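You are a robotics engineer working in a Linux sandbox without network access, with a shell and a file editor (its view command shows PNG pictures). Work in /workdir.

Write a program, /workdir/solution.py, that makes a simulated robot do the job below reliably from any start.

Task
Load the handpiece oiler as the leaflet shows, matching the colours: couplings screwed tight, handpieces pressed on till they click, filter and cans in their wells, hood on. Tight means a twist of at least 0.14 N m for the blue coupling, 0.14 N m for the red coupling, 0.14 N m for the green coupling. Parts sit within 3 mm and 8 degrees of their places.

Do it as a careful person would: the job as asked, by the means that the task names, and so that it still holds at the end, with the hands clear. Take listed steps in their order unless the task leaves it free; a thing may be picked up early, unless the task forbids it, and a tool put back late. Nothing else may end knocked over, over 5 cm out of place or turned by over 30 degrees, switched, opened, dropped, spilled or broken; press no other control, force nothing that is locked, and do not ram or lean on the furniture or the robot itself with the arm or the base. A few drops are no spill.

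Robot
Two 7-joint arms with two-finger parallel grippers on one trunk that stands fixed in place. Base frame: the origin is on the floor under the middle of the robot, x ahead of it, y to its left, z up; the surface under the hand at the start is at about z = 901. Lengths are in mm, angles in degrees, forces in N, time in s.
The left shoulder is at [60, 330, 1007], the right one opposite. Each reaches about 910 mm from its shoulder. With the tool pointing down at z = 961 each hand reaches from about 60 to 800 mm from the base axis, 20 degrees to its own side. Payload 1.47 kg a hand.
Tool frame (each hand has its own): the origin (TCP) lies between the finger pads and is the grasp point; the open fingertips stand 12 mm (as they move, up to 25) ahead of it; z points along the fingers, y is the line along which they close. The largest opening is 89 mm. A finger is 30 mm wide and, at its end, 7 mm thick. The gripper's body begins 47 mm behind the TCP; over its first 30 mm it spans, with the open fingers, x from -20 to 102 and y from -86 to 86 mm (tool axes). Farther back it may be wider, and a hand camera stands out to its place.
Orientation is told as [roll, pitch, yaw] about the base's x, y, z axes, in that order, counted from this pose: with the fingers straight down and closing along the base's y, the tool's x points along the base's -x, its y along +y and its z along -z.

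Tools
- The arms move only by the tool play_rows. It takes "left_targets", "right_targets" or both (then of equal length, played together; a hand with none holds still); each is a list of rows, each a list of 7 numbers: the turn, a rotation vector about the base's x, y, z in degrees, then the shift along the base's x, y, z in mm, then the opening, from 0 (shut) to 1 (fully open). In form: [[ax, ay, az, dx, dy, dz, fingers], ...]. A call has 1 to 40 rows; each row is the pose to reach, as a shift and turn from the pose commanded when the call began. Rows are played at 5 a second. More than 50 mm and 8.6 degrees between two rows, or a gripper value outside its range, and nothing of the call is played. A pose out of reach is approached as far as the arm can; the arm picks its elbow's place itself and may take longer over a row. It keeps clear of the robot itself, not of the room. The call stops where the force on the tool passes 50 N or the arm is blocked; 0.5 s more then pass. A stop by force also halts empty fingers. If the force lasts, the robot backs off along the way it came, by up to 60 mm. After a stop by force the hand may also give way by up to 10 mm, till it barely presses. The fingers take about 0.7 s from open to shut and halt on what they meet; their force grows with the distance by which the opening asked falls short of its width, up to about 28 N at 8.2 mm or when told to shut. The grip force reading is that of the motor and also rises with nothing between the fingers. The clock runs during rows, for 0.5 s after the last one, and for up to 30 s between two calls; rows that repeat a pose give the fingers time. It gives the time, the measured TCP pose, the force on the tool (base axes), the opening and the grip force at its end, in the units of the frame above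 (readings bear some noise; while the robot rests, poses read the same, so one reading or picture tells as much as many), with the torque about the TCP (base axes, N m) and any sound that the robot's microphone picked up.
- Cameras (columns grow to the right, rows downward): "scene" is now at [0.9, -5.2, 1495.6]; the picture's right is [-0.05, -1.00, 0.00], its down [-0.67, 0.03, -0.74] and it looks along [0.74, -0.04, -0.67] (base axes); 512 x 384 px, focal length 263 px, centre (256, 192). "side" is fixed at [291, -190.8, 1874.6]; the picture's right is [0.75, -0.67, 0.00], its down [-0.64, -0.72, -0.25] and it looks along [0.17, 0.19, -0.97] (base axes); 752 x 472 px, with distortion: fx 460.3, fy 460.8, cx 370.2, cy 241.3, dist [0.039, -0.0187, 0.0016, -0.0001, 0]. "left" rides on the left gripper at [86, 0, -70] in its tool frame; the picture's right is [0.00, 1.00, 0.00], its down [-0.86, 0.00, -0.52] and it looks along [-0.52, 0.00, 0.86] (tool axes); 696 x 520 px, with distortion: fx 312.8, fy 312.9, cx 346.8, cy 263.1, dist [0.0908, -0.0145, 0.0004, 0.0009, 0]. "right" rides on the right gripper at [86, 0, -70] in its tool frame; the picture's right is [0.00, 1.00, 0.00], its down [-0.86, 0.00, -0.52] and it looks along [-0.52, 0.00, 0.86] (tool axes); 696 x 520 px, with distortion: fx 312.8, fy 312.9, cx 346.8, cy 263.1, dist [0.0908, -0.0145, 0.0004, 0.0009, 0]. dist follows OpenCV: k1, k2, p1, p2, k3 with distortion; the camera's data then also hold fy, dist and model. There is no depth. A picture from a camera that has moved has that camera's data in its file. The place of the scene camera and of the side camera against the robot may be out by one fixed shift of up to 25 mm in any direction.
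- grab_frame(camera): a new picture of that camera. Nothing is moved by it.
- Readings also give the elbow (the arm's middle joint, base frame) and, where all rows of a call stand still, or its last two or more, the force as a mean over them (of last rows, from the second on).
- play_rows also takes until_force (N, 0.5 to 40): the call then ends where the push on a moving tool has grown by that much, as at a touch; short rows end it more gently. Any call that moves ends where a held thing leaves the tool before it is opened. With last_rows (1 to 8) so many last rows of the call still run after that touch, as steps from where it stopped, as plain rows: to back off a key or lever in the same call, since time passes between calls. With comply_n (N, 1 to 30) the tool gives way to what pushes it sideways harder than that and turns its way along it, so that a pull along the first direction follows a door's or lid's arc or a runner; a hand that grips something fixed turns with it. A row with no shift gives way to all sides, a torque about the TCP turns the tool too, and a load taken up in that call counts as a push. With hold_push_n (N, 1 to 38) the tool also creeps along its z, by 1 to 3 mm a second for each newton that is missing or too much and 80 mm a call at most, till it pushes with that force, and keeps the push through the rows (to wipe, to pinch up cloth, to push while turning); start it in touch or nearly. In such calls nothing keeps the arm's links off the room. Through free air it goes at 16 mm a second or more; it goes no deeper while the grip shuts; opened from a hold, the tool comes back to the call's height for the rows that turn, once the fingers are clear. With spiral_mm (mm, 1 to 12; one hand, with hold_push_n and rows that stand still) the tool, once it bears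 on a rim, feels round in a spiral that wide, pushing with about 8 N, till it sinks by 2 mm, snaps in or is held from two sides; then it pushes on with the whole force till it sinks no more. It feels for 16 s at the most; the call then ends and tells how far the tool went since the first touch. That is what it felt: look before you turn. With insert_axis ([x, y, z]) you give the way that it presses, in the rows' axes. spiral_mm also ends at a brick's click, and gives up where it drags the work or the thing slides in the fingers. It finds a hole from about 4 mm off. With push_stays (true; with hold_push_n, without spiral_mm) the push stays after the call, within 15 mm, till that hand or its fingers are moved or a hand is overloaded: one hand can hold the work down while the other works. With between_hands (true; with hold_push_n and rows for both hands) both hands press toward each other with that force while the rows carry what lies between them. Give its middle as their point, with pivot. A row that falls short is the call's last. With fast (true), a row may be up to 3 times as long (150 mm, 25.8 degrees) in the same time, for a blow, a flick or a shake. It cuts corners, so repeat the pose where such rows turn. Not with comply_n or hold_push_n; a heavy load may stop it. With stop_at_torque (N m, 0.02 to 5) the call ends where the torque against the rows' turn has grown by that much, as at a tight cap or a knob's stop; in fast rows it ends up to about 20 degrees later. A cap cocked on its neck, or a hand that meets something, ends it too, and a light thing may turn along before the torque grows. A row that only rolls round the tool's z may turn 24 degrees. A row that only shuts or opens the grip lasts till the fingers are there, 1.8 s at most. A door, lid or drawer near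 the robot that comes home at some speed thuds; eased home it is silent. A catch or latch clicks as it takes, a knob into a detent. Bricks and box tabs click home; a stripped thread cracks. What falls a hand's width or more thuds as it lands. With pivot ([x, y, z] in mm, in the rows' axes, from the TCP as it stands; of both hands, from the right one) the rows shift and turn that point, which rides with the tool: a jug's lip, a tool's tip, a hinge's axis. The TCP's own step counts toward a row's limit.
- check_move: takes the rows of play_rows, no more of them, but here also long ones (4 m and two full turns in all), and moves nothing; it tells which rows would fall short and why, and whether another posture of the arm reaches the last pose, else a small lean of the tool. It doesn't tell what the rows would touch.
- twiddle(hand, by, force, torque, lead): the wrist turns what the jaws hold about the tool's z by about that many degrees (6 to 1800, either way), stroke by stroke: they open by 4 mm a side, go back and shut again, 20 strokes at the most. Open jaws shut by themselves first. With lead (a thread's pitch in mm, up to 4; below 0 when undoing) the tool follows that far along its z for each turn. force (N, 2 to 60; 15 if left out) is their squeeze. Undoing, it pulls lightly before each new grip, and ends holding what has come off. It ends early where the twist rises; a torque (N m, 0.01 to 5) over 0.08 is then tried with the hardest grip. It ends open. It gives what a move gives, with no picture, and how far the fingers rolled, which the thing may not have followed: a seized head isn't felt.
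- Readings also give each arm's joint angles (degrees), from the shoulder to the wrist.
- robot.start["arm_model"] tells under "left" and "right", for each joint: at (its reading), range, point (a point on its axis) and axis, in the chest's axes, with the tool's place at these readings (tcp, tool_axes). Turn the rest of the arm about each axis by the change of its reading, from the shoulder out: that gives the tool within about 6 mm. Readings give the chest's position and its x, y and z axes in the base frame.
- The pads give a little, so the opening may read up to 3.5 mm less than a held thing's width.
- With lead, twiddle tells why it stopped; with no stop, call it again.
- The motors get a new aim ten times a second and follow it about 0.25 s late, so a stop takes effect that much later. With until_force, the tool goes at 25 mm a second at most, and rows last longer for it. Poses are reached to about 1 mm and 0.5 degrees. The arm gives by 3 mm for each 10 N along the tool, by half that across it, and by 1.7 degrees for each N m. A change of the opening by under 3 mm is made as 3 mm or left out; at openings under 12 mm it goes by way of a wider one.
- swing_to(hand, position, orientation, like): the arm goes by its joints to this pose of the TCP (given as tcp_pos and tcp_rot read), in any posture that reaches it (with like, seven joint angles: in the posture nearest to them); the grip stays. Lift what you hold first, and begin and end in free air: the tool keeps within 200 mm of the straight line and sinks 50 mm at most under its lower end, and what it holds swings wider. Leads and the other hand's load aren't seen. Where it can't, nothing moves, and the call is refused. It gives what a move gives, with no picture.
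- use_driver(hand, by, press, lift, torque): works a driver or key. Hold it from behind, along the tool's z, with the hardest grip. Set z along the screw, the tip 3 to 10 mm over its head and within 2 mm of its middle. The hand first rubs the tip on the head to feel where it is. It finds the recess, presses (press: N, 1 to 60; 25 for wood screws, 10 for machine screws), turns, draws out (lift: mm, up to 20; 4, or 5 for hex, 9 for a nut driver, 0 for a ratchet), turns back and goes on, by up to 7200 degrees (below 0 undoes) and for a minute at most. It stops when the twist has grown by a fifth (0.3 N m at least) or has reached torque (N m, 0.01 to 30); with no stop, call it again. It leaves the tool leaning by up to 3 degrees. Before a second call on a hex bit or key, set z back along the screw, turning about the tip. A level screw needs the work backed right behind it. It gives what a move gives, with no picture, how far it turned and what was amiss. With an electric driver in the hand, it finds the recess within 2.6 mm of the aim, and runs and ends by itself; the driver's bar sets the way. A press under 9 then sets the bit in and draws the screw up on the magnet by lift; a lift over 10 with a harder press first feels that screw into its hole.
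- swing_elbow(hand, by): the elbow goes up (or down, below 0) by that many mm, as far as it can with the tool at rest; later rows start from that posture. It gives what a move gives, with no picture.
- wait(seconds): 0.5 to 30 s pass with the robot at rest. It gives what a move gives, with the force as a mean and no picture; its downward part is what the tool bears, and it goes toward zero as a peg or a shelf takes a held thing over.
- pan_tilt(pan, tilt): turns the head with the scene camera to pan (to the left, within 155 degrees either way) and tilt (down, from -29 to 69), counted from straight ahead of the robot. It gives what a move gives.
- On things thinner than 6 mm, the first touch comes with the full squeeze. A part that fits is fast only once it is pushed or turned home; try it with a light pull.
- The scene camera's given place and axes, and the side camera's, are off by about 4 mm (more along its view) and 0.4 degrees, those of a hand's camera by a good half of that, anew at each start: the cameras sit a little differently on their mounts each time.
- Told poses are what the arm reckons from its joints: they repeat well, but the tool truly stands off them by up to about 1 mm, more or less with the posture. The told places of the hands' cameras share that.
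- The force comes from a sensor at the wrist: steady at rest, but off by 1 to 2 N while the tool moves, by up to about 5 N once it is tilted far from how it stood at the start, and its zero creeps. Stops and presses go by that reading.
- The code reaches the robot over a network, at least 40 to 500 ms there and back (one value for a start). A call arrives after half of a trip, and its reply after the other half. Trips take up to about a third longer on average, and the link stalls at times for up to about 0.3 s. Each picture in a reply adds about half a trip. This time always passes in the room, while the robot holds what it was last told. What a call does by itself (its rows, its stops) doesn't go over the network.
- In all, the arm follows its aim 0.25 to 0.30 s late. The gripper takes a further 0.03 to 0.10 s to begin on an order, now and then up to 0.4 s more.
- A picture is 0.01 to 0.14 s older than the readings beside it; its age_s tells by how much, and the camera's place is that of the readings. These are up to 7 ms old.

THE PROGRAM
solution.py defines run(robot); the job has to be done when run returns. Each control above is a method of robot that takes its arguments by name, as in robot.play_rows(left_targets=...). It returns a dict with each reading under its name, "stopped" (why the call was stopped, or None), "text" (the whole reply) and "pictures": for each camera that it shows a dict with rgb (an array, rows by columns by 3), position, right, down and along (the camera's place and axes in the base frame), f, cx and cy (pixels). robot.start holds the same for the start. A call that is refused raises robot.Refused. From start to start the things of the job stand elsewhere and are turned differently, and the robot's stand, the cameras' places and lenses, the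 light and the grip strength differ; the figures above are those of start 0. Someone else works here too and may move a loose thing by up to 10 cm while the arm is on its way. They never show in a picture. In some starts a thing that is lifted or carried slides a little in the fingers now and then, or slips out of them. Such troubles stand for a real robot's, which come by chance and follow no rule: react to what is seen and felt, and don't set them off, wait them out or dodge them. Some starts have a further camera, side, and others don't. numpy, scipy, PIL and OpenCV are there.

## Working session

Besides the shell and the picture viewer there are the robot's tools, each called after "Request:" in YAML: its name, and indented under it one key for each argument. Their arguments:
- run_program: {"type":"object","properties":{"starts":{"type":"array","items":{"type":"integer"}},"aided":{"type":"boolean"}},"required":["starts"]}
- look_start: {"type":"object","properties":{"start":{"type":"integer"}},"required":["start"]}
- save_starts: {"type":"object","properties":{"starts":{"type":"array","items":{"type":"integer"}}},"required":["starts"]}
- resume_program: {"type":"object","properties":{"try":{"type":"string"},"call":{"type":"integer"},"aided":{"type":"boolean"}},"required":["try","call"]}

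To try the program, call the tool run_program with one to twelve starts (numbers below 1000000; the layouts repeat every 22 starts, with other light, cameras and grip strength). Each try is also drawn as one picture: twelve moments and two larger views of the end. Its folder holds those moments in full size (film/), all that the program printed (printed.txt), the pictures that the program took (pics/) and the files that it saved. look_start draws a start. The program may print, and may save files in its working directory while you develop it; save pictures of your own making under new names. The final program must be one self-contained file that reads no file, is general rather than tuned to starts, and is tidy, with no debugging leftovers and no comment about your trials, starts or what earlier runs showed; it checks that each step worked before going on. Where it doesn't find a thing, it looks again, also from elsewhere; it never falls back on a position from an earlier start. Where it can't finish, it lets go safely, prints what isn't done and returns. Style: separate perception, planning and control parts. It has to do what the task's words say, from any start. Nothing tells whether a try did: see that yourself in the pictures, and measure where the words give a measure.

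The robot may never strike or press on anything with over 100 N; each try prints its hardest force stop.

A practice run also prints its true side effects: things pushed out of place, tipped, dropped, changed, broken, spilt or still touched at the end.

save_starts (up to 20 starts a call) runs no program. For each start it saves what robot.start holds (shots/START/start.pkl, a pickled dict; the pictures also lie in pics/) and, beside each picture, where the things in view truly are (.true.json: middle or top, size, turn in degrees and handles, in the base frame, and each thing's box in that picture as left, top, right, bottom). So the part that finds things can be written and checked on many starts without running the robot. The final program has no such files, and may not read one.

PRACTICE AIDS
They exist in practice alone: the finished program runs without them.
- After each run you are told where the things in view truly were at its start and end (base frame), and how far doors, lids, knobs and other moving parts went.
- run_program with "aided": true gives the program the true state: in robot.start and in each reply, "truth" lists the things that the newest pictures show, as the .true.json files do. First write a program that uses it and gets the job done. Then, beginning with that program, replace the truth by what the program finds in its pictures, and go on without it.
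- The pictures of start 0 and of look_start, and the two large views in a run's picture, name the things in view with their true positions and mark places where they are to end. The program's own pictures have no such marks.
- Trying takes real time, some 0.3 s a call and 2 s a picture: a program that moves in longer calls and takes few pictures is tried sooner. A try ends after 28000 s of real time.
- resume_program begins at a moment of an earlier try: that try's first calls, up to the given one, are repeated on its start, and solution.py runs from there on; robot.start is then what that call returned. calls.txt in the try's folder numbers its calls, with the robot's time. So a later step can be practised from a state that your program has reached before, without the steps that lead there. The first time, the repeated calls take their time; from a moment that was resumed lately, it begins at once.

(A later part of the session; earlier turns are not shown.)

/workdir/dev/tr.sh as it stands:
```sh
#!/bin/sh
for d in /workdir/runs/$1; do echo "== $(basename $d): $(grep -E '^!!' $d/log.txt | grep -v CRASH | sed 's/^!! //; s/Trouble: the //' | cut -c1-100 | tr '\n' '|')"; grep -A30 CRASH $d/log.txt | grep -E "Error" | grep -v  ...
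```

```bash
cd /workdir; sh dev/tr.sh '022_*'; wc -l src/*.py; cat runs/022_start320/printed.txt | head -60
```

```text
== 022_start318: 824 The oiler is loaded.|824 calls 824 sim 1944 s real 2329 s cpu 206 done 10|
== 022_start319: 828 The oiler is loaded.|828 calls 828 sim 1701 s real 2196 s cpu 215 done 10|
== 022_start320: 456 red handpiece slipped out of the fingers.|502 Trouble: there is no way to get hold of the red handpiece.|546 Trouble: there is no way to get hold of the red handpiece.|590 Trouble: there is no way to get hold of the red handpiece.|634 Trouble: there is no way to get hold of the red handpiece.|678 Trouble: there is no way to get hold of the red handpiece.|722 Trouble: there is no way to get hold of the red handpiece.|766 Trouble: there is no way to get hold of the red handpiece.|811 Trouble: there is no way to get hold of the red handpiece.|855 Trouble: there is no way to get hold of the red handpiece.|856 Not loaded: red handpiece, green handpiece, mist filter, cleaner can, oil can, splash hood.|856 calls 856 sim 1714 s real 2321 s cpu 373 done 4|
== 022_start321: 748 The oiler is loaded.|748 calls 748 sim 1427 s real 1850 s cpu 178 done 10|
== 022_start322: 72 fingers shut to 0 mm, not to the 26 mm of the blue coupling.|831 The oiler is loaded.|831 calls 831 sim 1614 s real 2051 s cpu 212 done 10|
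== 022_start323: 882 The oiler is loaded.|882 calls 882 sim 1682 s real 2236 s cpu 238 done 10|
== 022_start324: 846 The oiler is loaded.|846 calls 846 sim 1669 s real 2160 s cpu 221 done 10|
== 022_start325: 801 The oiler is loaded.|801 calls 801 sim 1660 s real 2117 s cpu 203 done 10|
== 022_start326: 906 The oiler is loaded.|906 calls 906 sim 2055 s real 2447 s cpu 234 done 10|
== 022_start327: 180 red coupling slipped out of the fingers.|231 red coupling isn't where it was.|694 green handpiece can't be made out between the fingers.|1017 The oiler is loaded.|1017 calls 1017 sim 1963 s real 2507 s cpu 286 done 10|
== 022_start328: 784 splash hood doesn't come free.|785 splash hood slipped out of the fingers.|870 The oiler is loaded.|870 calls 870 sim 1938 s real 2427 s cpu 215 done 10|
== 022_start329: 407 red handpiece can't be made out between the fingers.|614 green handpiece slipped out of the fingers.|1002 The oiler is loaded.|1002 calls 1002 sim 1907 s real 2446 s cpu 293 done 10|
   144 src/a_geom.py
   214 src/b_shapes.py
   191 src/c_view.py
    44 src/d_calib.py
   341 src/e_find.py
   257 src/f_room.py
   115 src/p_kin.py
   457 src/q_plan.py
   207 src/r_control.py
   398 src/s_job.py
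  2368 total
```

```bash
cd /workdir; cat dev/f.sh; cat dev/tr.sh; cat dev/mk.sh; cat dev/build.sh; ls runs/022_start320; ls runs/022_start320/pics | wc -l
```

```text
#!/bin/sh
awk -v a=$2 -v b=$3 '{ if ($1+0>0) n=$1+0; if (n>=a && n<=b) print }' /workdir/runs/$1/log.txt | grep -v "PIC\|anchor\|play_ \[0. 0. 0.\]  at.*gap 8[89]" | { if [ -z "$4" ]; then grep -v " swing .*gap [0-9.]*  $"; else cat; fi; } | sed -E 's/stopped in row.*/STOP/; s/\{.until_force.: ([0-9]+).0\}/uf\1/; s/\{.hold_push.*-1\]\}/SPIRAL/; s/, / /g; s/  +/ /g; s/\[ /[/g; s/ \([0-9.]+s\)$//; s/(at \[[^]]*\]) \[[^]]*\]/\1/; s/(F \[[^]]*\]) \[[^]]*\]/\1/; s/the (left|right) tool went since the first touch//' | cut -c1-200
#!/bin/sh
for d in /workdir/runs/$1; do echo "== $(basename $d): $(grep -E '^!!' $d/log.txt | grep -v CRASH | sed 's/^!! //; s/Trouble: the //' | cut -c1-100 | tr '\n' '|')"; grep -A30 CRASH $d/log.txt | grep -E "Error" | grep -v "too much"; done
cd /workdir; python3 - <<'E2'
import glob
open('tmp/lib.py','w').write('\n\n\n'.join(open(f).read().strip('\n') for f in sorted(glob.glob('src/[a-y]_*.py')))+'\n')
E2
#!/bin/sh
# build.sh [extra files...]: solution.py with the dev harness
cd /workdir; sh dev/mk.sh; cat tmp/lib.py dev/harness.py "$@" > solution.py; python3 -c "import solution" && python3 dev/lint.py
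calls.txt
film
film.png
log.txt
pics
printed.txt
rec.pkl
solution.py
412
```

```bash
cd /workdir; sh dev/mk.sh; cp tmp/lib.py solution.py; sh dev/f.sh 022_start320 415 505
```

```text
 find_seated sure 0.47
 find blue handpiece foot [608.3 20.1 959.1] tilt 0.0 az 164 yaw -3.8 seatoff [0. 0. 0.1] | TRUE(432) err [0.2 0.9 0.5] tilt 0 yaw -5
 load DONE blue handpiece
====== 432 red handpiece
 find red handpiece foot [651.5 -245.5 904.5] tilt 0.0 az 0 yaw -8.0 | TRUE(448) err [-2.6 0.1 0.8] tilt 0 yaw -5
 next_move red handpiece: r lean 0 cam 51 open 35 -> r lean 0 cam 55 open 35 seat True merit 1.9
449 988 r play_ [0. 0. 0.] at [645.2 -321.2 1122.9] F [-0.7 0.3 -0.1] gap 34.8 
 shift_of [0. 0. 0.] foot [651.5 -245.5 904.5] tilt 0.0 az 0 yaw -8.0 | TRUE(452) err [-2.6 0.1 0.8] tilt 0 yaw -5
453 996 r play_ [0. 0. -86.9] uf4 at [651.5 -245.3 955.0] F [-0.5 0.0 0.1] gap 34.8 
454 997 r play_ [0. 0. 0.] at [651.8 -245.8 955.3] F [0.4 -1.3 0.6] gap 18.8 
455 999 r play_ [0. 0. 45.] at [651.5 -245.8 999.7] F [-0.4 0.0 -0.8] gap 18.8 
456 1002 r swing at [626.9 -109.6 1090.5] q [21 24 1 66 -1 85 -33] gap 0.0 stopped (right hand): the held thing left the tool; the commanded pose is now the measured one 
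!! 456 Trouble: the red handpiece slipped out of the fingers.
 find_oiler (array([639.8 -38.2 900.5]) -4.8 np.float64(0.956))
 find green handpiece foot [648.7 -305.7 904.5] tilt 0.0 az 0 yaw 14.0 | TRUE(490) err [0.5 2. 0.8] tilt 0 yaw 20
 find mist filter foot [683.5 254.2 900.6] tilt 0.0 az 0 yaw 0.0 | TRUE(490) err [0.5 0.2 0.2] tilt 0 yaw 92
 find cleaner can foot [489.5 282.8 914.5] tilt 90.0 az 95 yaw 95.3 | TRUE(490) err [0.4 0.6 1.5] tilt 91 yaw -85
 find oil can foot [639.5 116.6 900.6] tilt 0.0 az 0 yaw -0.0 | TRUE(490) err [0.5 0.6 -0.4] tilt 0 yaw -5
 find red handpiece foot [661.6 -151.4 914. ] tilt 90.0 az 172 yaw 82.0 | TRUE(490) err [-0.2 1.7 5.9] tilt 95 yaw -10
====== 490 red handpiece
 find red handpiece foot [661.2 -151.2 910.2] tilt 90.0 az 176 yaw 86.0 | TRUE(502) err [-0.9 0.9 -1.2] tilt 95 yaw -10
 next_move NONE
!! 502 Trouble: there is no way to get hold of the red handpiece.
```

```bash
cd /workdir; cat src/q_plan.py
```

```text
ARM_RADIUS = 70.0
ROOMY = 8.0
VIEW_DISTANCES, CLOSE_UP_DISTANCES = (220, 270, 330, 400), (150, 175, 220)


class Variety:
    """Stirs numbers a little, and more after each trouble, so that a new attempt differs from the last."""

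    def __init__(self):
        self.amount, self.chance = 0.0, np.random.default_rng(0)

    def stir(self, values, scale=1.0):
        return values + self.amount * np.asarray(scale) * (self.chance.random(np.shape(values)) - 0.5)


@lru_cache(maxsize=64)
def hand_clouds(gap):
    """The hand as clouds of points, each with the distance that it has to keep from things."""
    fingers = finger_boxes(gap)
    return ([(box.skin(7), 1.2) for box in fingers[:4]] + [(box.skin(11), 1.5) for box in fingers[4:]]
            + [(solid.skin(16), 4.0) for solid in PALM])


def part_clouds(part, in_tool):
    return [(in_tool.at(solid.skin()), 1.0) for solid in part.solids]


def slack(clouds, places, axes, things, most):
    """For many poses: by how much the clouds clear the things, up to most. Below 0 they are too near."""
    least = np.broadcast_to(most, len(places)).astype(float)
    for points, margin in clouds:
        middle = points.mean(0)
        radius = np.linalg.norm(points - middle, axis=1).max()
        live = np.flatnonzero(least > -ROOMY)
        middles = places[live] + axes[live] @ middle
        for thing in things if len(live) else ():
            local = thing.pose.local(middles)
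            hub, extent = local.mean(0), norm(np.ptp(local, axis=0))
            keep = margin + thing.margin
            for solid in thing.solids:
                if solid.distance(hub) - extent - radius - keep > least.max():
                    continue
                near = live[solid.distance(local) - radius - keep < least[live]]
                if len(near):
                    cloud = thing.pose.local(places[near, None] + points @ axes[near].transpose(0, 2, 1))
                    least[near] = np.minimum(least[near], solid.distance(cloud).min(1) - keep)
    return np.maximum(least, -ROOMY)


def brushed(things, depth):
    """The things with their rough hulls opened up: the cloth's by this depth, the leaflet's a little."""
    margins = {"cloth": -depth, "leaflet": -9}
    return [replace(t, margin=margins[t.name]) if t.name in margins else t for t in things]


def arm_slack(arm, q, things):
    balls = arm.balls(q)
    return np.min([t.distance(balls).min(1) - t.margin for t in things], 0) - ARM_RADIUS


def arm_as_thing(arm, q, tool, gap):
    """An arm with its hand, as something for the other arm and its camera to get round."""
    joints = tool.local(arm.spine(q)[0])
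    links = [rod("white", a - 45 * unit(b - a), b + 45 * unit(b - a), 58) for a, b in zip(joints, joints[1:])]
    return Thing("arm", finger_boxes(gap) + PALM + links, tool, margin=25)


class Grips:
    """The ways to hold a part: tool poses in its frame, for each style of grip at each spin about its axis."""

    def __init__(self, part):
        tip = fingertip(part.width)
        radius = part.width / 2
        flat_sided = part.kind not in ("coupling", "handpiece", "filter", "can")
        depths = (14.6, 18, 22) if flat_sided else sorted({radius - 9.5, radius - 6, radius - 2, max(radius - 2, 14.6)})
        shank = np.outer(np.arange(*part.shank, 0.5), UP)
        enough = min(20, 0.7 * np.ptp(part.shank))
        tools, quality, back = [], [], []
        for lean, height, depth in itertools.product(range(-130, 131, 10), part.finger_heights, depths):
            R = tool_down(0, lean)
            side = 1 if lean >= 0 else -1
            corners = np.array([[-PAD_HALF_WIDTH, 0, tip], [PAD_HALF_WIDTH, 0, tip]]) @ R.T
            tool = Pose([side * (depth - (side * corners[:, 0]).max()), 0, height - corners[:, 2].min()], R)
            x, _, z = tool.local(shank).T
            held = 0.5 * np.sum((np.abs(x) < PAD_HALF_WIDTH - 2) & (z < tip - 1.5) & (z > tip - PAD_LENGTH + 2))
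            if held >= 0.45 * enough and (lean or depth >= 13):
                tools.append(tool)
                quality.append(min(held / enough, 1) + 0.3 * min(depth / 12, 1))
                back.append(max(55, part.height - height + 20))
        spins = [Pose(R=turn(a * UP)) for a in range(0, 360, 180 if flat_sided else 15)]
        self.shape = (len(tools), len(spins))
        self.places, self.axes = stacked([spin @ tool for tool in tools for spin in spins])
        self.quality = np.array(quality)
        palm = hand_clouds(part.width)[-len(PALM):]
        self.off_palm = slack(palm, self.places, self.axes, [Thing("", part.solids, Pose(), 0)], 1) > 0
        self.back = np.repeat(back, len(spins))


def by_its_ends(part):
    """A lying part taken as an upright block, whose two ends the fingers are to hold."""
    radius = part.width / 2
    across = unit(np.cross(part.pose.z, UP))
    R = axes_along(np.cross(across, part.pose.z), across)
    pose = Pose(part.pose.at(part.height / 2 * UP) - radius * R[:, 2], R)
    block = Box(part.colour, (-radius, -part.height / 2, 0), (radius, part.height / 2, 2 * radius))
    return Part(part.name, [block], pose, kind=f"lying {part.kind}", width=part.height, shank=(radius - 4, radius + 4),
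                finger_heights=(2.2, 6))


@dataclass
class Hold:
    """Where a hand works on a part: its pose there, drawn back from it, and with the part lifted."""
    side: str
    pose: Pose
    back: Pose
    back_joints: np.ndarray
    lifted: Pose
    lifted_joints: np.ndarray
    width: float
    opening: float


class Holds:
    """Many tool poses, each rated for each arm by the room round it and the ease of reaching it."""

    def __init__(self, arms, places, axes, back, lift, gaps, things, usable=True):
        self.places, self.axes, self.lift, self.gaps = places, axes, lift * UP, gaps
        self.back = np.reshape(back, (-1, 1)) * unit(UP - axes[:, :, 2])
        self.room = np.where(usable, ROOMY, -ROOMY)
        for gap, shift in ([(max(gaps), share * self.back) for share in (0, 0.3, 0.6, 1)]
                           + [(min(gaps), share * self.lift) for share in (0, 0.5, 1)]):
            self.room = slack(hand_clouds(gap), places + shift, axes, things, self.room)
            self.room[self.room < 0] = -ROOMY
        self.merit, self.joints = {}, {}
        for side, arm in arms.items():
            self.merit[side] = np.full(len(places), -np.inf)
            self.joints[side] = np.zeros((2, len(places), 7))
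            free = np.flatnonzero(self.room >= 0)
            if len(free):
                self._reach(side, arm, free, things)

    def _reach(self, side, arm, free, things):
        q, ease = arm.solve(self.places[free], self.axes[free])
        for k, shift in enumerate((self.back, self.lift)):
            self.joints[side][k, free], there = arm.track(q, (self.places + shift)[free], self.axes[free])
            ease = np.minimum(ease, there)
        lean = np.degrees(np.arccos(np.clip(-self.axes[free, 2, 2], -1, 1)))
        stretch = np.linalg.norm(self.places[free] - arm.shoulder, axis=1)
        merit = (0.4 * self.room[free] / ROOMY + 1.5 * np.minimum(ease, 0.4) - lean / 150 - stretch / 1500
                 - np.abs(q[:, 6]) / 2000 - np.abs(self.axes[free, 2, 1]))
        self.merit[side][free] = np.where((ease >= 0) & (arm_slack(arm, q, things) >= 0), merit, -np.inf)

    def hold(self, side, index):
        pose = Pose(self.places[index], self.axes[index])
        back_joints, lifted_joints = self.joints[side][:, index]
        return Hold(side, pose, pose.shifted(self.back[index]), back_joints, pose.shifted(self.lift), lifted_joints,
                    min(self.gaps), max(self.gaps))

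    def best(self):
        side = max(self.merit, key=lambda s: self.merit[s].max())
        index = self.merit[side].argmax()
        return self.hold(side, index) if np.isfinite(self.merit[side][index]) else None


@dataclass
class Move:
    """One hand takes a part and sets it down elsewhere."""
    part: Part
    take: Hold
    leave: Hold
    merit: float
    to_seat: bool = False

    @property
    def goal(self):
        return self.leave.pose @ self.take.pose.inv() @ self.part.pose


class Planner:
    """Chooses grips, places to change a grip, viewpoints and routes."""

    def __init__(self, room, arms, variety):
        self.room, self.arms, self.variety = room, arms, variety
        self.grips = {}

    def next_move(self, part):
        """The move that takes a part to its seat, or else a step nearer to that; None if there is none."""
        things = self.room.things(part)
        for spare, obstacles in ((16, things), (8, things), *((9, brushed(things, by)) for by in (20, 45, 120))):
            move = self._advance(part, spare, obstacles)
            if move:
                return move
        near = self.loose_near(part.centre, part)
        for blocking in [[other] for other in near[:3]] + [near[:2], near]:
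            move = self.move_away(blocking, part.centre)
            if move and self._advance(part, 9, [t for t in brushed(things, 120) if t not in blocking]):
                return move
        return None

    def _advance(self, part, spare, things):
        takes, seat = (self._holds(part, pose, spare, things)
                       for pose in (part.pose, self.room.seat_of(part).shifted(part.rest * UP)))
        move = self._pair(part, takes, seat)
        if move:
            return replace(move, to_seat=True)
        move = takes.best() and self._regrip(part, takes, seat, spare, things)
        if not move and abs(part.pose.z[2]) < 0.8:
            move = self._lay_anew(part, part, seat, spare, things)
            if not move and part.height + spare < WIDEST_GAP:
                move = self._lay_anew(part, by_its_ends(part), seat, spare, things)
        return move

    def loose_near(self, point, but):
        """The loose parts round a point, the nearest first."""
        loose = [p for p in self.room.parts if p is not but and p.pose is not None and not self.room.at_seat(p)]
        return sorted((p for p in loose if p.distance(point) < 220), key=lambda p: p.distance(point))

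    def move_away(self, parts, point):
        """A move that takes one of these parts away from a point."""
        for part in parts:
            things = self.room.things(part)
            takes = self._holds(part, part.pose, 10, things)
            for spot in self._free_spots(part, point)[:6] if takes.best() else ():
                move = self._pair(part, takes, self._holds(part, self._resting(part, spot, part.pose.R), 10, things))
                if move:
                    return move
        return None

    def _holds(self, part, pose, spare, things):
        if part.kind not in self.grips:
            self.grips[part.kind] = Grips(part)
        grips = self.grips[part.kind]
        axes = pose.R @ grips.axes
        usable = grips.off_palm & (np.abs(axes[:, 2, 1]) < 0.55) & (axes[:, 2, 2] < -0.15)
        return Holds(self.arms, pose.at(grips.places), axes, grips.back, self.lift(part, pose),
                     (part.width, part.width + spare), things, usable)

    def lift(self, part, pose):
        """How far a part has to go straight up to be free."""
        over_handpieces = part.kind == "hood" and self.room.oiler.distance(pose.p) < 25
        return part.solids[1].high[2] + 5 if over_handpieces else 45.0

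    def _pair(self, part, takes, leaves):
        """The best grip that works at both ends; a round part may be spun in between."""
        grips = self.grips[part.kind]
        spins = grips.shape[1]
        same = np.where(np.eye(spins), 0, 0 if part.kind in ("coupling", "filter", "can", "hood") else -np.inf)
        moves = []
        for side in self.arms:
            a, b = (self.variety.stir(holds.merit[side]).reshape(grips.shape) for holds in (takes, leaves))
            merit = grips.quality[:, None, None] + a[:, :, None] + b[:, None] + same
            style, i, j = np.unravel_index(merit.argmax(), merit.shape)
            if np.isfinite(merit.max()):
                moves.append(Move(part, takes.hold(side, style * spins + i), leaves.hold(side, style * spins + j),
                                  merit.max()))
        return max(moves, key=lambda move: move.merit, default=None)

    def _free_spots(self, part, shun=None):
        """Bare places on the table in front of the robot, the roomiest and most central first."""
        spots = self.room.table.pose.at([[x, y, 0] for x in (310, 350, 390, 430) for y in range(-300, 301, 60)])
        free = np.min([t.distance(spots + 5 * UP) + 50 * (t is self.room.board)
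                       for t in self.room.things(part, self.room.table)], 0)
        if shun is not None:
            free = np.minimum(free, np.linalg.norm(spots - shun, axis=1) - 90)
        order = np.argsort(0.15 * np.linalg.norm(spots[:, :2] - [400, 0], axis=1) - np.minimum(free, 120))
        return spots[order][free[order] > (130 if part.kind == "hood" else 85)]

    @staticmethod
    def _resting(part, spot, R):
        pose = Pose(spot - level(R[:, 2]) * part.height / 2, R)
        return pose.shifted((spot[2] - lowest_point(part, pose)) * UP)

    def _regrip(self, part, takes, seat, spare, things):
        """A move that stands the part on a free spot from where it can go to its seat."""
        options = []
        for spot in self._free_spots(part)[:10]:
            for yaw in (0, 60, -60) if part.kind in ("handpiece", "hood") else (0,):
                there = self._holds(part, Pose(spot, turn(yaw * UP)), spare, things)
                first, second = self._pair(part, takes, there), self._pair(part, there, seat)
                if first and second:
                    options.append((first.merit + second.merit, first))
            if len(options) >= 3:
                break
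        return max(options, key=lambda option: option[0])[1] if options else None

    def _lay_anew(self, part, held, seat, spare, things):
        """A move that lays a lying part on a free spot, if can be so that it can go to its seat from there.

        held is the part as the fingers are to take it.
        """
        takes = self._holds(held, held.pose, spare, things)
        shoulders = sorted((arm.shoulder for arm in self.arms.values()), key=lambda at: norm(at - seat.places[0]))
        flat = turn_onto(part.pose.z, unit(level(part.pose.z))) @ held.pose.R
        moves = []
        for askew, spot, shoulder in itertools.product((0, 50, -50, 110, -110), self._free_spots(part)[:6], shoulders):
            if not takes.best() or len(moves) > 14:
                break
            spin = turn((azimuth(shoulder - spot) + askew - azimuth(part.pose.z)) * UP)
            move = self._pair(held, takes, self._holds(held, self._resting(held, spot, spin @ flat), spare, things))
            if move:
                moves.append(replace(move, part=part))
                if self._pair(part, self._holds(part, moves[-1].goal, spare, things), seat):
                    return moves[-1]
        return max(moves, key=lambda move: move.merit, default=None)

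    def put_aside(self, side, part, tool):
        """A hold for setting a held part down on a free spot, standing or lying, if can be much as it is held."""
        along = unit(level(part.pose.z) if abs(part.pose.z[2]) < 0.8 else np.cross(tool.y, UP))
        axes = sorted((UP, along, -along), key=lambda axis: angle_between(axis, part.pose.z))
        spots = self._free_spots(part)[:8]
        for rise, axis in itertools.product((4, 20), axes) if len(spots) else ():
            R = turn_onto(part.pose.z, axis) @ part.pose.R
            tools = [self._resting(part, spot + rise * UP, turn(yaw * UP) @ R) @ part.pose.inv() @ tool
                     for spot in spots for yaw in range(0, 360, 30)]
            hold = Holds({side: self.arms[side]}, *stacked(tools), part.height, 45, (part.width, part.width + 16),
                         self.room.things(part)).best()
            if hold:
                return hold
        return None

    def can_set_down(self, side, part, tool):
        return Holds({side: self.arms[side]}, *stacked([tool]), 40, 0, (part.width, part.width + 8),
                     self.room.things(part)).best() is not None

    def screwing_hold(self, coupling):
        """A hold straight over a coupling on its stud, and the longest stroke that the wrist has room for."""
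        sides = np.arange(0, 360, 15)
        point = self.room.seat_of(coupling).p + (6 + fingertip(coupling.width)) * UP
        holds = Holds(self.arms, *stacked([Pose(point, tool_down(a)) for a in sides]), 45, 0,
                      (coupling.width, coupling.width + 14), self.room.things(coupling))
        merits = dict(holds.merit)
        for stroke in (120, 90, 60, 30):
            swept = range(-stroke // 15, 1)
            for side, merit in merits.items():
                arm = self.arms[side]
                wrist_free = np.abs(holds.joints[side][0, :, 6] + stroke * arm.axes[6] @ arm.tool.z) < 140
                holds.merit[side] = np.where(wrist_free, np.mean([np.roll(merit, -k) for k in swept], 0), -np.inf)
            if holds.best():
                return holds.best(), stroke
        return None, 0

    def swivelling_move(self, handpiece, by):
        """A move that turns a handpiece on its coupling by this angle."""
        things = self.room.things(handpiece)
        before, after = (self._holds(handpiece, handpiece.pose.turned(a * UP), 12, things) for a in (0, by))
        return self._pair(handpiece, before, after)

    def pressing_hold(self, handpiece):
        """A hold with the shut fingertips on the crown of a handpiece that sits on its coupling."""
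        crown = handpiece.pose.at(self.room.scale * CROWN)
        for lean in (0, 5, 10, 15, 20):
            tools = [Pose(crown - fingertip(0) * R[:, 2], R) for R in (tool_down(a, lean) for a in range(0, 360, 15))]
            hold = Holds(self.arms, *stacked(tools), 25, 0, (0,), self.room.things(handpiece)).best()
            if hold:
                return hold
        return None


def viewpoints(arm, joints, mount, targets, slopes, reaches, earlier, things, subject, variety):
    """Tool poses with postures from which the hand's camera sees some points freely, and from other sides than before.

    slopes is the range of angles from the vertical, reaches are the distances to choose from, and earlier are the
    cameras' places so far. The best come first.
    """
    in_picture = unit([(x, y, 1) for x, y in ((0, 0.35), (0, 0.05), (0, -0.3), (-0.35, -0.3), (0.35, -0.3))])
    tools = [tool_down(side, lean) for side in range(0, 360, 15) for lean in (-30, -15, 0, 15, 30, 45, 60)]
    options = [(R, -R @ mount.R @ ray, reach) for R, ray, reach in itertools.product(tools, in_picture, reaches)]
    axes, backs, distances = (np.array(column) for column in zip(*options))
    slope = np.degrees(np.arccos(backs[:, 2]))
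    axes, backs, distances = (a[(slope > slopes[0]) & (slope < slopes[1])] for a in (axes, backs, distances))
    target = np.mean(targets, 0)
    eyes = target + distances[:, None] * backs
    places = eyes - axes @ mount.p
    to_eyes = eyes[:, None] - targets
    x, y, z = np.moveaxis(-to_eyes @ axes @ mount.R, -1, 0)
    framed = ((np.abs(y / z + 0.05) < 0.6) & (np.abs(x / z) < np.where(y / z > 0.05, 0.25, 0.9))).all(1)
    lines = targets + to_eyes * np.geomspace(10 / distances, 1, 40)[..., None, None]
    in_sight = np.min([t.distance(lines if t.name == "arm" else lines[11:]).min((0, 2)) for t in things
                       if t is not subject and t.name not in ("table", "board", "peg")], 0)
    room = slack(hand_clouds(WIDEST_GAP), places, axes, things, np.where(framed & (in_sight > -3), 50, -ROOMY))
    free = np.flatnonzero(room > 20)
    if not len(free):
        return []
    q, ease = arm.solve(places[free], axes[free])
    apart = np.degrees(np.arccos(np.clip(backs[free] @ unit(np.reshape(earlier, (-1, 3)) - target).T, -1, 1)))
    merit = (np.minimum(in_sight[free], 18) / 12 + apart.min(1, initial=60) / 40 + np.minimum(ease, 0.4)
             + room[free] / 100 - np.abs(q - joints).max(1) / 400 - np.abs(q[:, 4]) / 150 - distances[free] / 250)
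    merit[(ease < 0.1) | (arm_slack(arm, q, things) < 20) | (q[:, 5] < 15)] = -np.inf
    best = np.argsort(-variety.stir(merit))[:30:6]
    return [(Pose(places[free[k]], axes[free[k]]), q[k]) for k in best if np.isfinite(merit[k])]


def route(arm, start, goal, clouds, things, keep_up=None):
    """Postures to swing through from start to goal, as clear of things as can be; None if there is no way.

    keep_up is a direction in the tool frame that has to stay near the vertical.
    """
    def room_at(q):
        return np.minimum(slack(clouds, *arm.forward(q)[2:], things, 45), arm_slack(arm, q, things) + 15)

    def costs(nodes, pairs, clearance):
        legs = [np.linspace(nodes[i], nodes[j], int(np.abs(nodes[i] - nodes[j]) @ [10, 10, 6, 8, 4, 4, 2] / 20) + 4)
                for i, j in pairs]
        q = np.vstack(legs)
        room, axes = room_at(q), arm.forward(q)[3]
        tipped = np.zeros(len(q)) if keep_up is None else np.degrees(np.arccos(np.clip((axes @ keep_up)[:, 2], -1, 1)))
        for leg in np.split(np.arange(len(q)), np.cumsum([len(leg) for leg in legs])[:-1]):
            ends, gone = leg[[0, -1]], 0.5 * np.maximum(np.arange(len(leg)) - 5, 0) - 1
            needed = np.minimum(np.minimum(room[ends[0]] + gone, room[ends[1]] + gone[::-1]), clearance)
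            clear = (room[leg] >= needed).all() and (room[leg] < -2).sum() < 6
            upright = tipped[leg].max() < tipped[ends].max() + 12
            yield 15 + len(leg) + (((45 - room[leg]) / 10) ** 2).sum() if clear and upright else np.inf

    def over_the_way():
        ends = arm.forward([start, goal])[2]
        for share in (0, 1, 0.35, 0.65):
            q, place = start + share * (goal - start), ends[0] + share * (ends[1] - ends[0])
            inward = unit(level(arm.shoulder - place))
            shifts = ((60, 0), (130, 0), (60, 70), (130, 100), (210, 0), (210, 140))[::1 if share in (0, 1) else 3]
            places = np.array([place + rise * UP + pull * inward for rise, pull in shifts])
            axes = np.tile(arm.pose(q).R, (len(places), 1, 1))
            postures, ease = arm.track(np.tile(q, (len(places), 1)), places, axes, steps=10)
            postures = np.vstack([postures[ease > -0.7], arm.raised(q, 5), arm.raised(q, 11)])
            yield from postures[arm.allows(postures) & (room_at(postures) > 14)]

    def round_the_ends():
        scatter = np.random.default_rng(0).uniform(-1, 1, (120, 7)) * [1, 1, 0.3, 1.5, 2, 2, 3]
        for q, spread in itertools.product((start, goal), (5, 12, 25)):
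            postures = q + spread * scatter
            yield from postures[np.argsort(-room_at(postures) * arm.allows(postures))[:4]]

    def straightened(a, b):
        """The postures after a up to b, with more between them where the tool's way is much bent."""
        places = arm.forward(np.linspace(a, b, 7))[2]
        stray = np.linalg.norm(places - np.linspace(places[0], places[-1], 7), axis=1).max()
        if stray < 90 and places[:, 2].min() > places[[0, -1], 2].min() - 20:
            return [b]
        return straightened(a, (a + b) / 2) + straightened((a + b) / 2, b)

    nodes = [start, goal]
    if next(costs(nodes, [(0, 1)], 14)) < 130:
        return straightened(start, goal)
    for stopovers, clearance in ((over_the_way, 14), (round_the_ends, 6)):
        nodes += stopovers()
        pairs = list(itertools.combinations(range(len(nodes)), 2))
        graph = np.full((len(nodes), len(nodes)), np.inf)
        graph[tuple(np.transpose(pairs))] = list(costs(nodes, pairs, clearance))
        onward = dijkstra(graph, directed=False, indices=1, return_predecessors=True)[1]
        way, at = [], 0
        while onward[at] >= 0:
            way += straightened(nodes[at], nodes[onward[at]])
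            at = onward[at]
        if way:
            return way
    return None
```

```bash
cd /workdir; cat src/s_job.py
```

```text
# ======================================================================================
# The job
# ======================================================================================

TIGHT_TORQUE = 0.2  # N m; 0.14 is asked for, the rest allows for the sensor's error
TOUCH_FORCE, BUMP_FORCE, PRESS_FORCE = 4.0, 8.0, 43.0
MOST_TROUBLES = 30
SURVEY_POSES = ((400, 330, 45), (400, 70, 45), (540, 70, 35), (520, 150, 62), (540, 330, 40))  # ahead, outward, lean


class Job:
    """The whole job, step by step."""

    def __init__(self, robot):
        self.link = Link(robot)
        self.hands = {side: Hand(self.link, side) for side in ("left", "right")}
        self.room = self.planner = None
        self.alarms = []  # places from which parts seemed to have gone
        self.variety = Variety()

    # ---- Getting about

    def other(self, hand):
        return next(h for h in self.hands.values() if h is not hand)

    def way_to(self, hand, joints):
        if not self.room:
            return [joints]
        things = self.room.things(hand.load) + [self.other(hand).as_thing()]
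        keep_up = hand.load_in_tool.z if hand.load and hand.load.kind == "hood" else None
        return route(hand.arm, hand.joints, joints, hand.clouds(), things, keep_up)

    def go(self, hand, pose, joints=None, opening=None):
        """Takes a hand to a pose, round whatever stands in the way."""
        joints = hand.arm.solve(pose.p, pose.R)[0][0] if joints is None else joints
        opening = hand.opening if opening is None else opening
        hand.set_opening(min(opening, hand.opening))
        if norm(pose.p - hand.aim.p) > 2 or pose.angle_to(hand.aim) > 2:
            way = self.way_to(hand, joints)
            if way is None:
                raise NoWay(f"the {hand.side} hand has no free way")
            for stopover in way[:-1]:
                hand.swing(hand.arm.pose(stopover), stopover)
            hand.swing(pose, joints)
        hand.set_opening(opening)

    def climb_to(self, hand, pose, joints=None):
        """Takes a hand to a pose; while it is hemmed in, it rises first."""
        for _ in range(3):
            with suppress(NoWay):
                return self.go(hand, pose, joints)
            if hand.load:
                hand.move(hand.aim.shifted(40 * UP), until_force=BUMP_FORCE)
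            else:
                hand.draw_back(hand.aim.p[2] + 40, until_force=BUMP_FORCE)
        return self.go(hand, pose, joints)

    def park(self, hand):
        self.climb_to(hand, hand.home)

    def working_hand(self, side):
        """This hand, with the other one out of its way."""
        self.park(self.other(self.hands[side]))
        return self.hands[side]

    def nearest_hand(self, point):
        return self.working_hand("left" if point[1] > 0 else "right")

    @contextmanager
    def hovering(self, hold):
        """Brings a hand before a hold, and afterwards back there unless it has taken a part."""
        hand = self.working_hand(hold.side)
        self.go(hand, hold.back, hold.back_joints, hold.opening)
        try:
            yield hand
        finally:
            if not hand.load:
                hand.set_opening(hold.opening)
                hand.draw_back(hold.back.p[2])

    # ---- Looking

    def overview(self):
        """Views of the whole workplace from above."""
        views = []
        for side in self.hands:
            hand, own = self.working_hand(side), []
            for ahead, outward, lean in SURVEY_POSES:
                place = self.variety.stir([ahead, outward * hand.outward, 1170], (120, 200, 0))
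                self.go(hand, Pose(place, tool_down(0, lean)), opening=WIDEST_GAP)
                own.append(hand.look())
            if not self.room:
                hand.calibrate(own)
            views += own
        return views

    def survey(self):
        """Finds the oiler and the loose parts, wherever they are by now."""
        room, views = self.room, self.overview()
        oiler = find_oiler(room.sights(views, room.oiler) if room else [Sight(view, []) for view in views], SURFACE_Z)
        if not (oiler or room):
            raise Trouble("the oiler isn't in sight")
        if not room:
            self.room = Room(views, *oiler)
            self.planner = Planner(self.room, {side: hand.arm for side, hand in self.hands.items()}, self.variety)
        elif oiler:
            room.move_oiler(oiler[0])
        self.room.review(views)
        for point in self.room.hiding_places(views):
            if self.room.lost():
                with self.room.searching():
                    closer = self.look_at(self.nearest_hand(point), [point, point + 110 * UP], [(5, 50)] * 3)
                self.room.update(self.room.lost(), closer)
        for part in self.room.parts:
            part.done = part.done and (part.lost or self.room.at_seat(part))
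        if not room:
            self.room.add_pegs()

    def look_at(self, hand, points, slopes, subject=None, reaches=VIEW_DISTANCES):
        """Close views of some points from different sides, one for each of these ranges of angles from the vertical."""
        views = []
        for slope in slopes:
            things = self.room.things() + [self.other(hand).as_thing()]
            eyes = [view.camera.p for view in views]
            for pose, joints in viewpoints(hand.arm, hand.joints, hand.mount, np.array(points), slope, reaches, eyes,
                                           things, subject, self.variety):
                with suppress(NoWay):
                    self.go(hand, pose, joints, WIDEST_GAP)
                    views.append(hand.look())
                    break
        return views

    def anchor(self, views, also=()):
        """Corrects these views' cameras by the oiler, so that what they show is measured against it."""
        if not sum(anchor(sight, self.room.oiler) for sight in self.room.sights(views, self.room.oiler, also)):
            raise Trouble("the oiler isn't where it was")

    def first_alarm(self, part):
        """Notes that a part seems to have gone; False if it has seemed so at this place before, and was still there."""
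        known = any(norm(part.centre - place) < 10 for place in self.alarms)
        self.alarms.append(part.centre)
        return not known

    def check_others(self, views, part):
        """Makes sure that the parts round this one have not been moved."""
        for other in self.room.moved(views):
            if other is not part and self.first_alarm(other):
                raise Trouble(f"the {other.name} isn't where it was")

    def locate(self, part):
        """Measures a resting part's pose from close by."""
        if part.lost:
            self.room.mistaken.clear()
            raise Trouble(f"the {part.name} is nowhere in sight")
        seated = self.room.near_seat(part)
        upright_band = isinstance(part.key, Band) and part.pose.z[2] > 0.8
        slopes = [(42, 65) if seated else (35, 60) if upright_band else (20, 52)] * 2
        hand = self.nearest_hand(part.centre)
        if part.kind == "handpiece":
            head = part.pose.at(part.solids[-1].middle)
            views = self.look_at(hand, [part.centre, head], slopes, part)
            views += self.look_at(hand, [head], [(10, 35)] * 2, part)
            if seated:
                views += self.look_at(hand, [head], [(35, 65)] * 3, part, CLOSE_UP_DISTANCES)
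        else:
            views = self.look_at(hand, [part.centre, part.pose.at(part.marks[-1].middle)], slopes, part)
        if seated:
            self.anchor(views)
        self.room.update([part], views)
        if part.lost:
            self.room.mistaken.append((part, part.centre))
            raise Trouble(f"the {part.name} isn't where it was")
        self.check_others(views, part)

    def locate_load(self, hand):
        """Measures how a hand holds its part, with its own camera and the other hand's."""
        part, arm = hand.load, [hand.as_thing()]
        slopes = [(40, 75), (15, 75) if part.kind == "coupling" else (40, 75)]
        views, own = self.look_at(self.other(hand), part.pose.at([8 * UP, part.key.middle]), slopes, part), hand.look()
        if self.room.oiler.distance(part.pose.p) < 60:
            for sight in self.room.sights(views, self.room.oiler, arm) + self.room.sights([own], self.room.oiler):
                anchor(sight, self.room.oiler)
        tool = own.camera @ hand.mount.inv()
        part.pose = part.pose.shifted(-tool.local(part.pose.at(part.height / 2 * UP))[1] * tool.y)
        pose, sureness = find_held(self.room.sights(views, part, arm) + self.room.sights([own], part), part, tool)
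        if sureness < SURE:
            raise Trouble(f"the {part.name} can't be made out between the fingers")
        part.pose, hand.load_in_tool = pose, hand.pose.inv() @ pose

    def corrected(self, hand, pose):
        """A pose at the oiler as this hand has to aim for it, by where its own camera sees the oiler from here."""
        view = hand.look()
        told = view.camera
        self.anchor([view])
        return Pose((told @ view.camera.inv()).at(pose.p), pose.R)

    # ---- Moving parts

    @staticmethod
    def approach(hand, pose, part):
        """Brings the open fingers round a part; they may touch down a little early."""
        free_force = hand.force
        hand.move(pose, 4, until_force=TOUCH_FORCE)
        hand.ease_off(free_force)
        if norm(hand.pose.p - pose.p) > 4.5:
            raise Trouble(f"the fingers met something on their way to the {part.name}")

    def take(self, part, hold):
        with self.hovering(hold) as hand:
            views = [hand.look()]
            shift = self.room.shift_of(part, views)
            if shift is None and self.first_alarm(part):
                part.lost = True
                raise Trouble(f"the {part.name} isn't where it was")
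            self.check_others(views, part)
            shift = np.zeros(3) if shift is None else shift
            part.pose = part.pose.shifted(shift)
            self.approach(hand, hold.pose.shifted(shift), part)
            hand.grip(part, hold.width)
        if not hand.move(hand.aim.shifted(hold.lifted.p - hold.pose.p), 6):
            raise Trouble(f"the {part.name} doesn't come free")
        return hand

    def line_up(self, hand, goal):
        """Brings the held part to a pose in free air, by what the cameras see."""
        part = hand.load
        for _ in range(4):
            self.locate_load(hand)
            R = goal.R if part.kind in ("handpiece", "hood") else turn_onto(part.pose.z, goal.z) @ part.pose.R
            tilt = part.pose.angle_to(Pose(R=R))
            tool = (Pose(goal.p, R) @ hand.load_in_tool.inv()).shifted(hand.aim.p - hand.pose.p)
            if tilt > 5 and not self.planner.can_set_down(hand.side, part, tool):
                raise Trouble(f"the {part.name} has slid too far in the fingers")
            small = norm(goal.p - part.pose.p) < 8 and tilt < 5
            if not hand.move(tool, 4, until_force=BUMP_FORCE):
                raise Trouble(f"the {part.name} met something")
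            if small:
                return
        raise Trouble(f"the {part.name} doesn't keep still in the fingers")

    def set_down(self, hand, hold, goal, entry):
        """Lowers the held part to a pose, through a guide of this depth, and lets go of it."""
        part = hand.load
        self.climb_to(hand, hold.lifted, hold.lifted_joints)
        hover = entry + 12

        def short_of_goal(allowance=0):
            return entry and part.pose.p[2] - goal.p[2] > min(entry / 2, 4) + allowance

        try:
            hand.move(hold.pose.shifted(hover * UP), 5, until_force=TOUCH_FORCE)
            for _ in range(3):
                if goal.z[2] > 0.9:
                    self.line_up(hand, goal.shifted(hover * UP))
                above, free_force = hand.aim, hand.force
                hand.move(above.shifted(-(hover + 3) * UP), 1.2, until_force=TOUCH_FORCE)
                sank = short_of_goal() and hand.feel_for_hole(3, 8, free_force)
                hand.ease_off(free_force)
                if not short_of_goal(2.5 if sank else 0):
                    break
                hand.move(above, 5)
            else:
                raise Trouble(f"the {part.name} doesn't go into its place")
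            hand.let_go(hold.opening)
            if entry:
                part.pose = part.pose.shifted(level(goal.p - part.pose.p))
        finally:
            self.park(self.other(hand))
            hand.move(hand.aim.shifted((hold.lifted if hand.load else hold.back).p - hold.pose.p))

    def advance(self, part):
        """Moves a part to its seat, or does what has to come before that."""
        self.locate(part)
        if self.room.at_seat(part):
            return
        move = self.planner.next_move(part)
        if move and move.part is not part:
            self.locate(move.part)
            move = self.planner.move_away([move.part], part.centre)
        if not move:
            raise Trouble(f"there is no way to get hold of the {part.name}")
        goal = move.goal
        hand = self.take(move.part, move.take)
        self.set_down(hand, move.leave, goal, part.entry - part.rest if move.to_seat else 0)

    # ---- Fastening

    def screw_tight(self, coupling):
        hold, stroke = self.planner.screwing_hold(coupling)
        if not hold:
            raise Trouble(f"there is no room to turn the {coupling.name}")
        with self.hovering(hold) as hand:
            start = self.corrected(hand, hold.pose)
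            for _ in range(2400 // stroke):
                if not hand.move(start, 5, until_force=BUMP_FORCE):
                    raise Trouble(f"the fingers met something at the {coupling.name}")
                if hand.screw(stroke, TIGHT_TORQUE):
                    return
                hand.roll(turn_of(hold.pose.R @ hand.aim.R.T) @ hand.aim.z)
        raise Trouble(f"the {coupling.name} doesn't get tight")

    def press_home(self, handpiece):
        hold = self.planner.pressing_hold(handpiece)
        if not hold:
            raise Trouble(f"there is no room to press on the {handpiece.name}")
        with self.hovering(hold) as hand:
            crown = self.corrected(hand, hold.pose)
            if hand.move(crown.shifted(6 * unit(hold.pose.p - hold.back.p)), 2, until_force=TOUCH_FORCE):
                raise Trouble(f"the fingers missed the {handpiece.name}")
            hand.press(PRESS_FORCE)
        if not self.link.clicked:
            raise Trouble(f"the {handpiece.name} didn't click")

    def swivel(self, handpiece):
        """Turns a handpiece that is still loose on its coupling until its head points the right way."""
        for _ in range(7):
            self.locate(handpiece)
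            twist = self.room.twist_of(handpiece)
            if not self.room.at_seat(handpiece):
                break
            if abs(twist) < 4:
                return
            move = self.planner.swivelling_move(handpiece, -np.clip(twist - np.sign(twist), -45, 45))
            if not move:
                break
            with self.hovering(move.take) as hand:
                self.approach(hand, self.corrected(hand, move.take.pose), handpiece)
                hand.set_opening(0)
                hand.move(move.leave.pose.shifted(hand.aim.p - move.take.pose.p))
                handpiece.pose = move.goal
        raise Trouble(f"the {handpiece.name} can't be turned the right way")

    # ---- The whole job

    def load(self, part):
        """Brings a part to its seat, fastens it there and checks it."""
        for _ in range(6):
            self.advance(part)
            if self.room.at_seat(part):
                break
        else:
            raise Trouble(f"the {part.name} doesn't get to its place")
        if part.kind == "coupling":
            self.screw_tight(part)
        if part.kind == "handpiece" and not (part.fastened or self.link.clicked):
            self.swivel(part)
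            self.press_home(part)
        part.fastened = True
        self.locate(part)
        if not self.room.is_home(part):
            raise Trouble(f"the {part.name} doesn't sit right")
        part.done = True

    def free_hands(self):
        """Sets down what the hands hold."""
        for hand in self.hands.values():
            part = hand.load
            if part:
                hold = self.planner.put_aside(hand.side, part, hand.pose)
                if hold:
                    with suppress(NoWay):
                        self.go(hand, hold.lifted, hold.lifted_joints)
                height = hand.aim.p[2] - self.room.table.pose.p[2]
                hand.move(hand.aim.shifted(-height * UP), 2, until_force=TOUCH_FORCE)
                hand.let_go(min(hand.gap + 20, WIDEST_GAP))
                hand.draw_back(hand.aim.p[2] + 60)

    def rest(self):
        self.free_hands()
        for side in ("left", "right", "left"):
            with suppress(NoWay):
                self.park(self.hands[side])

    def left_to_do(self):
        return [part for part in (self.room.parts if self.room else make_parts(1)) if part.lost or not part.done]

    def do(self):
        """Loads part after part. After a trouble it frees the hands, looks how things stand and goes on from there."""
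        for _ in range(MOST_TROUBLES):
            try:
                self.rest()
                self.survey()
                for part in self.left_to_do():
                    self.load(part)
                    self.variety.amount = 0.0
                return
            except Exception as trouble:  # a fit or a plan that breaks down is a trouble like any other
                print(f"Trouble: {trouble}.")
                self.variety.amount = min(self.variety.amount + 0.1, 0.4)


def run(robot):
    job = Job(robot)
    job.do()
    with suppress(Trouble):
        job.rest()
    undone = ", ".join(part.name for part in job.left_to_do())
    print(f"Not loaded: {undone}." if undone else "The oiler is loaded.")
```

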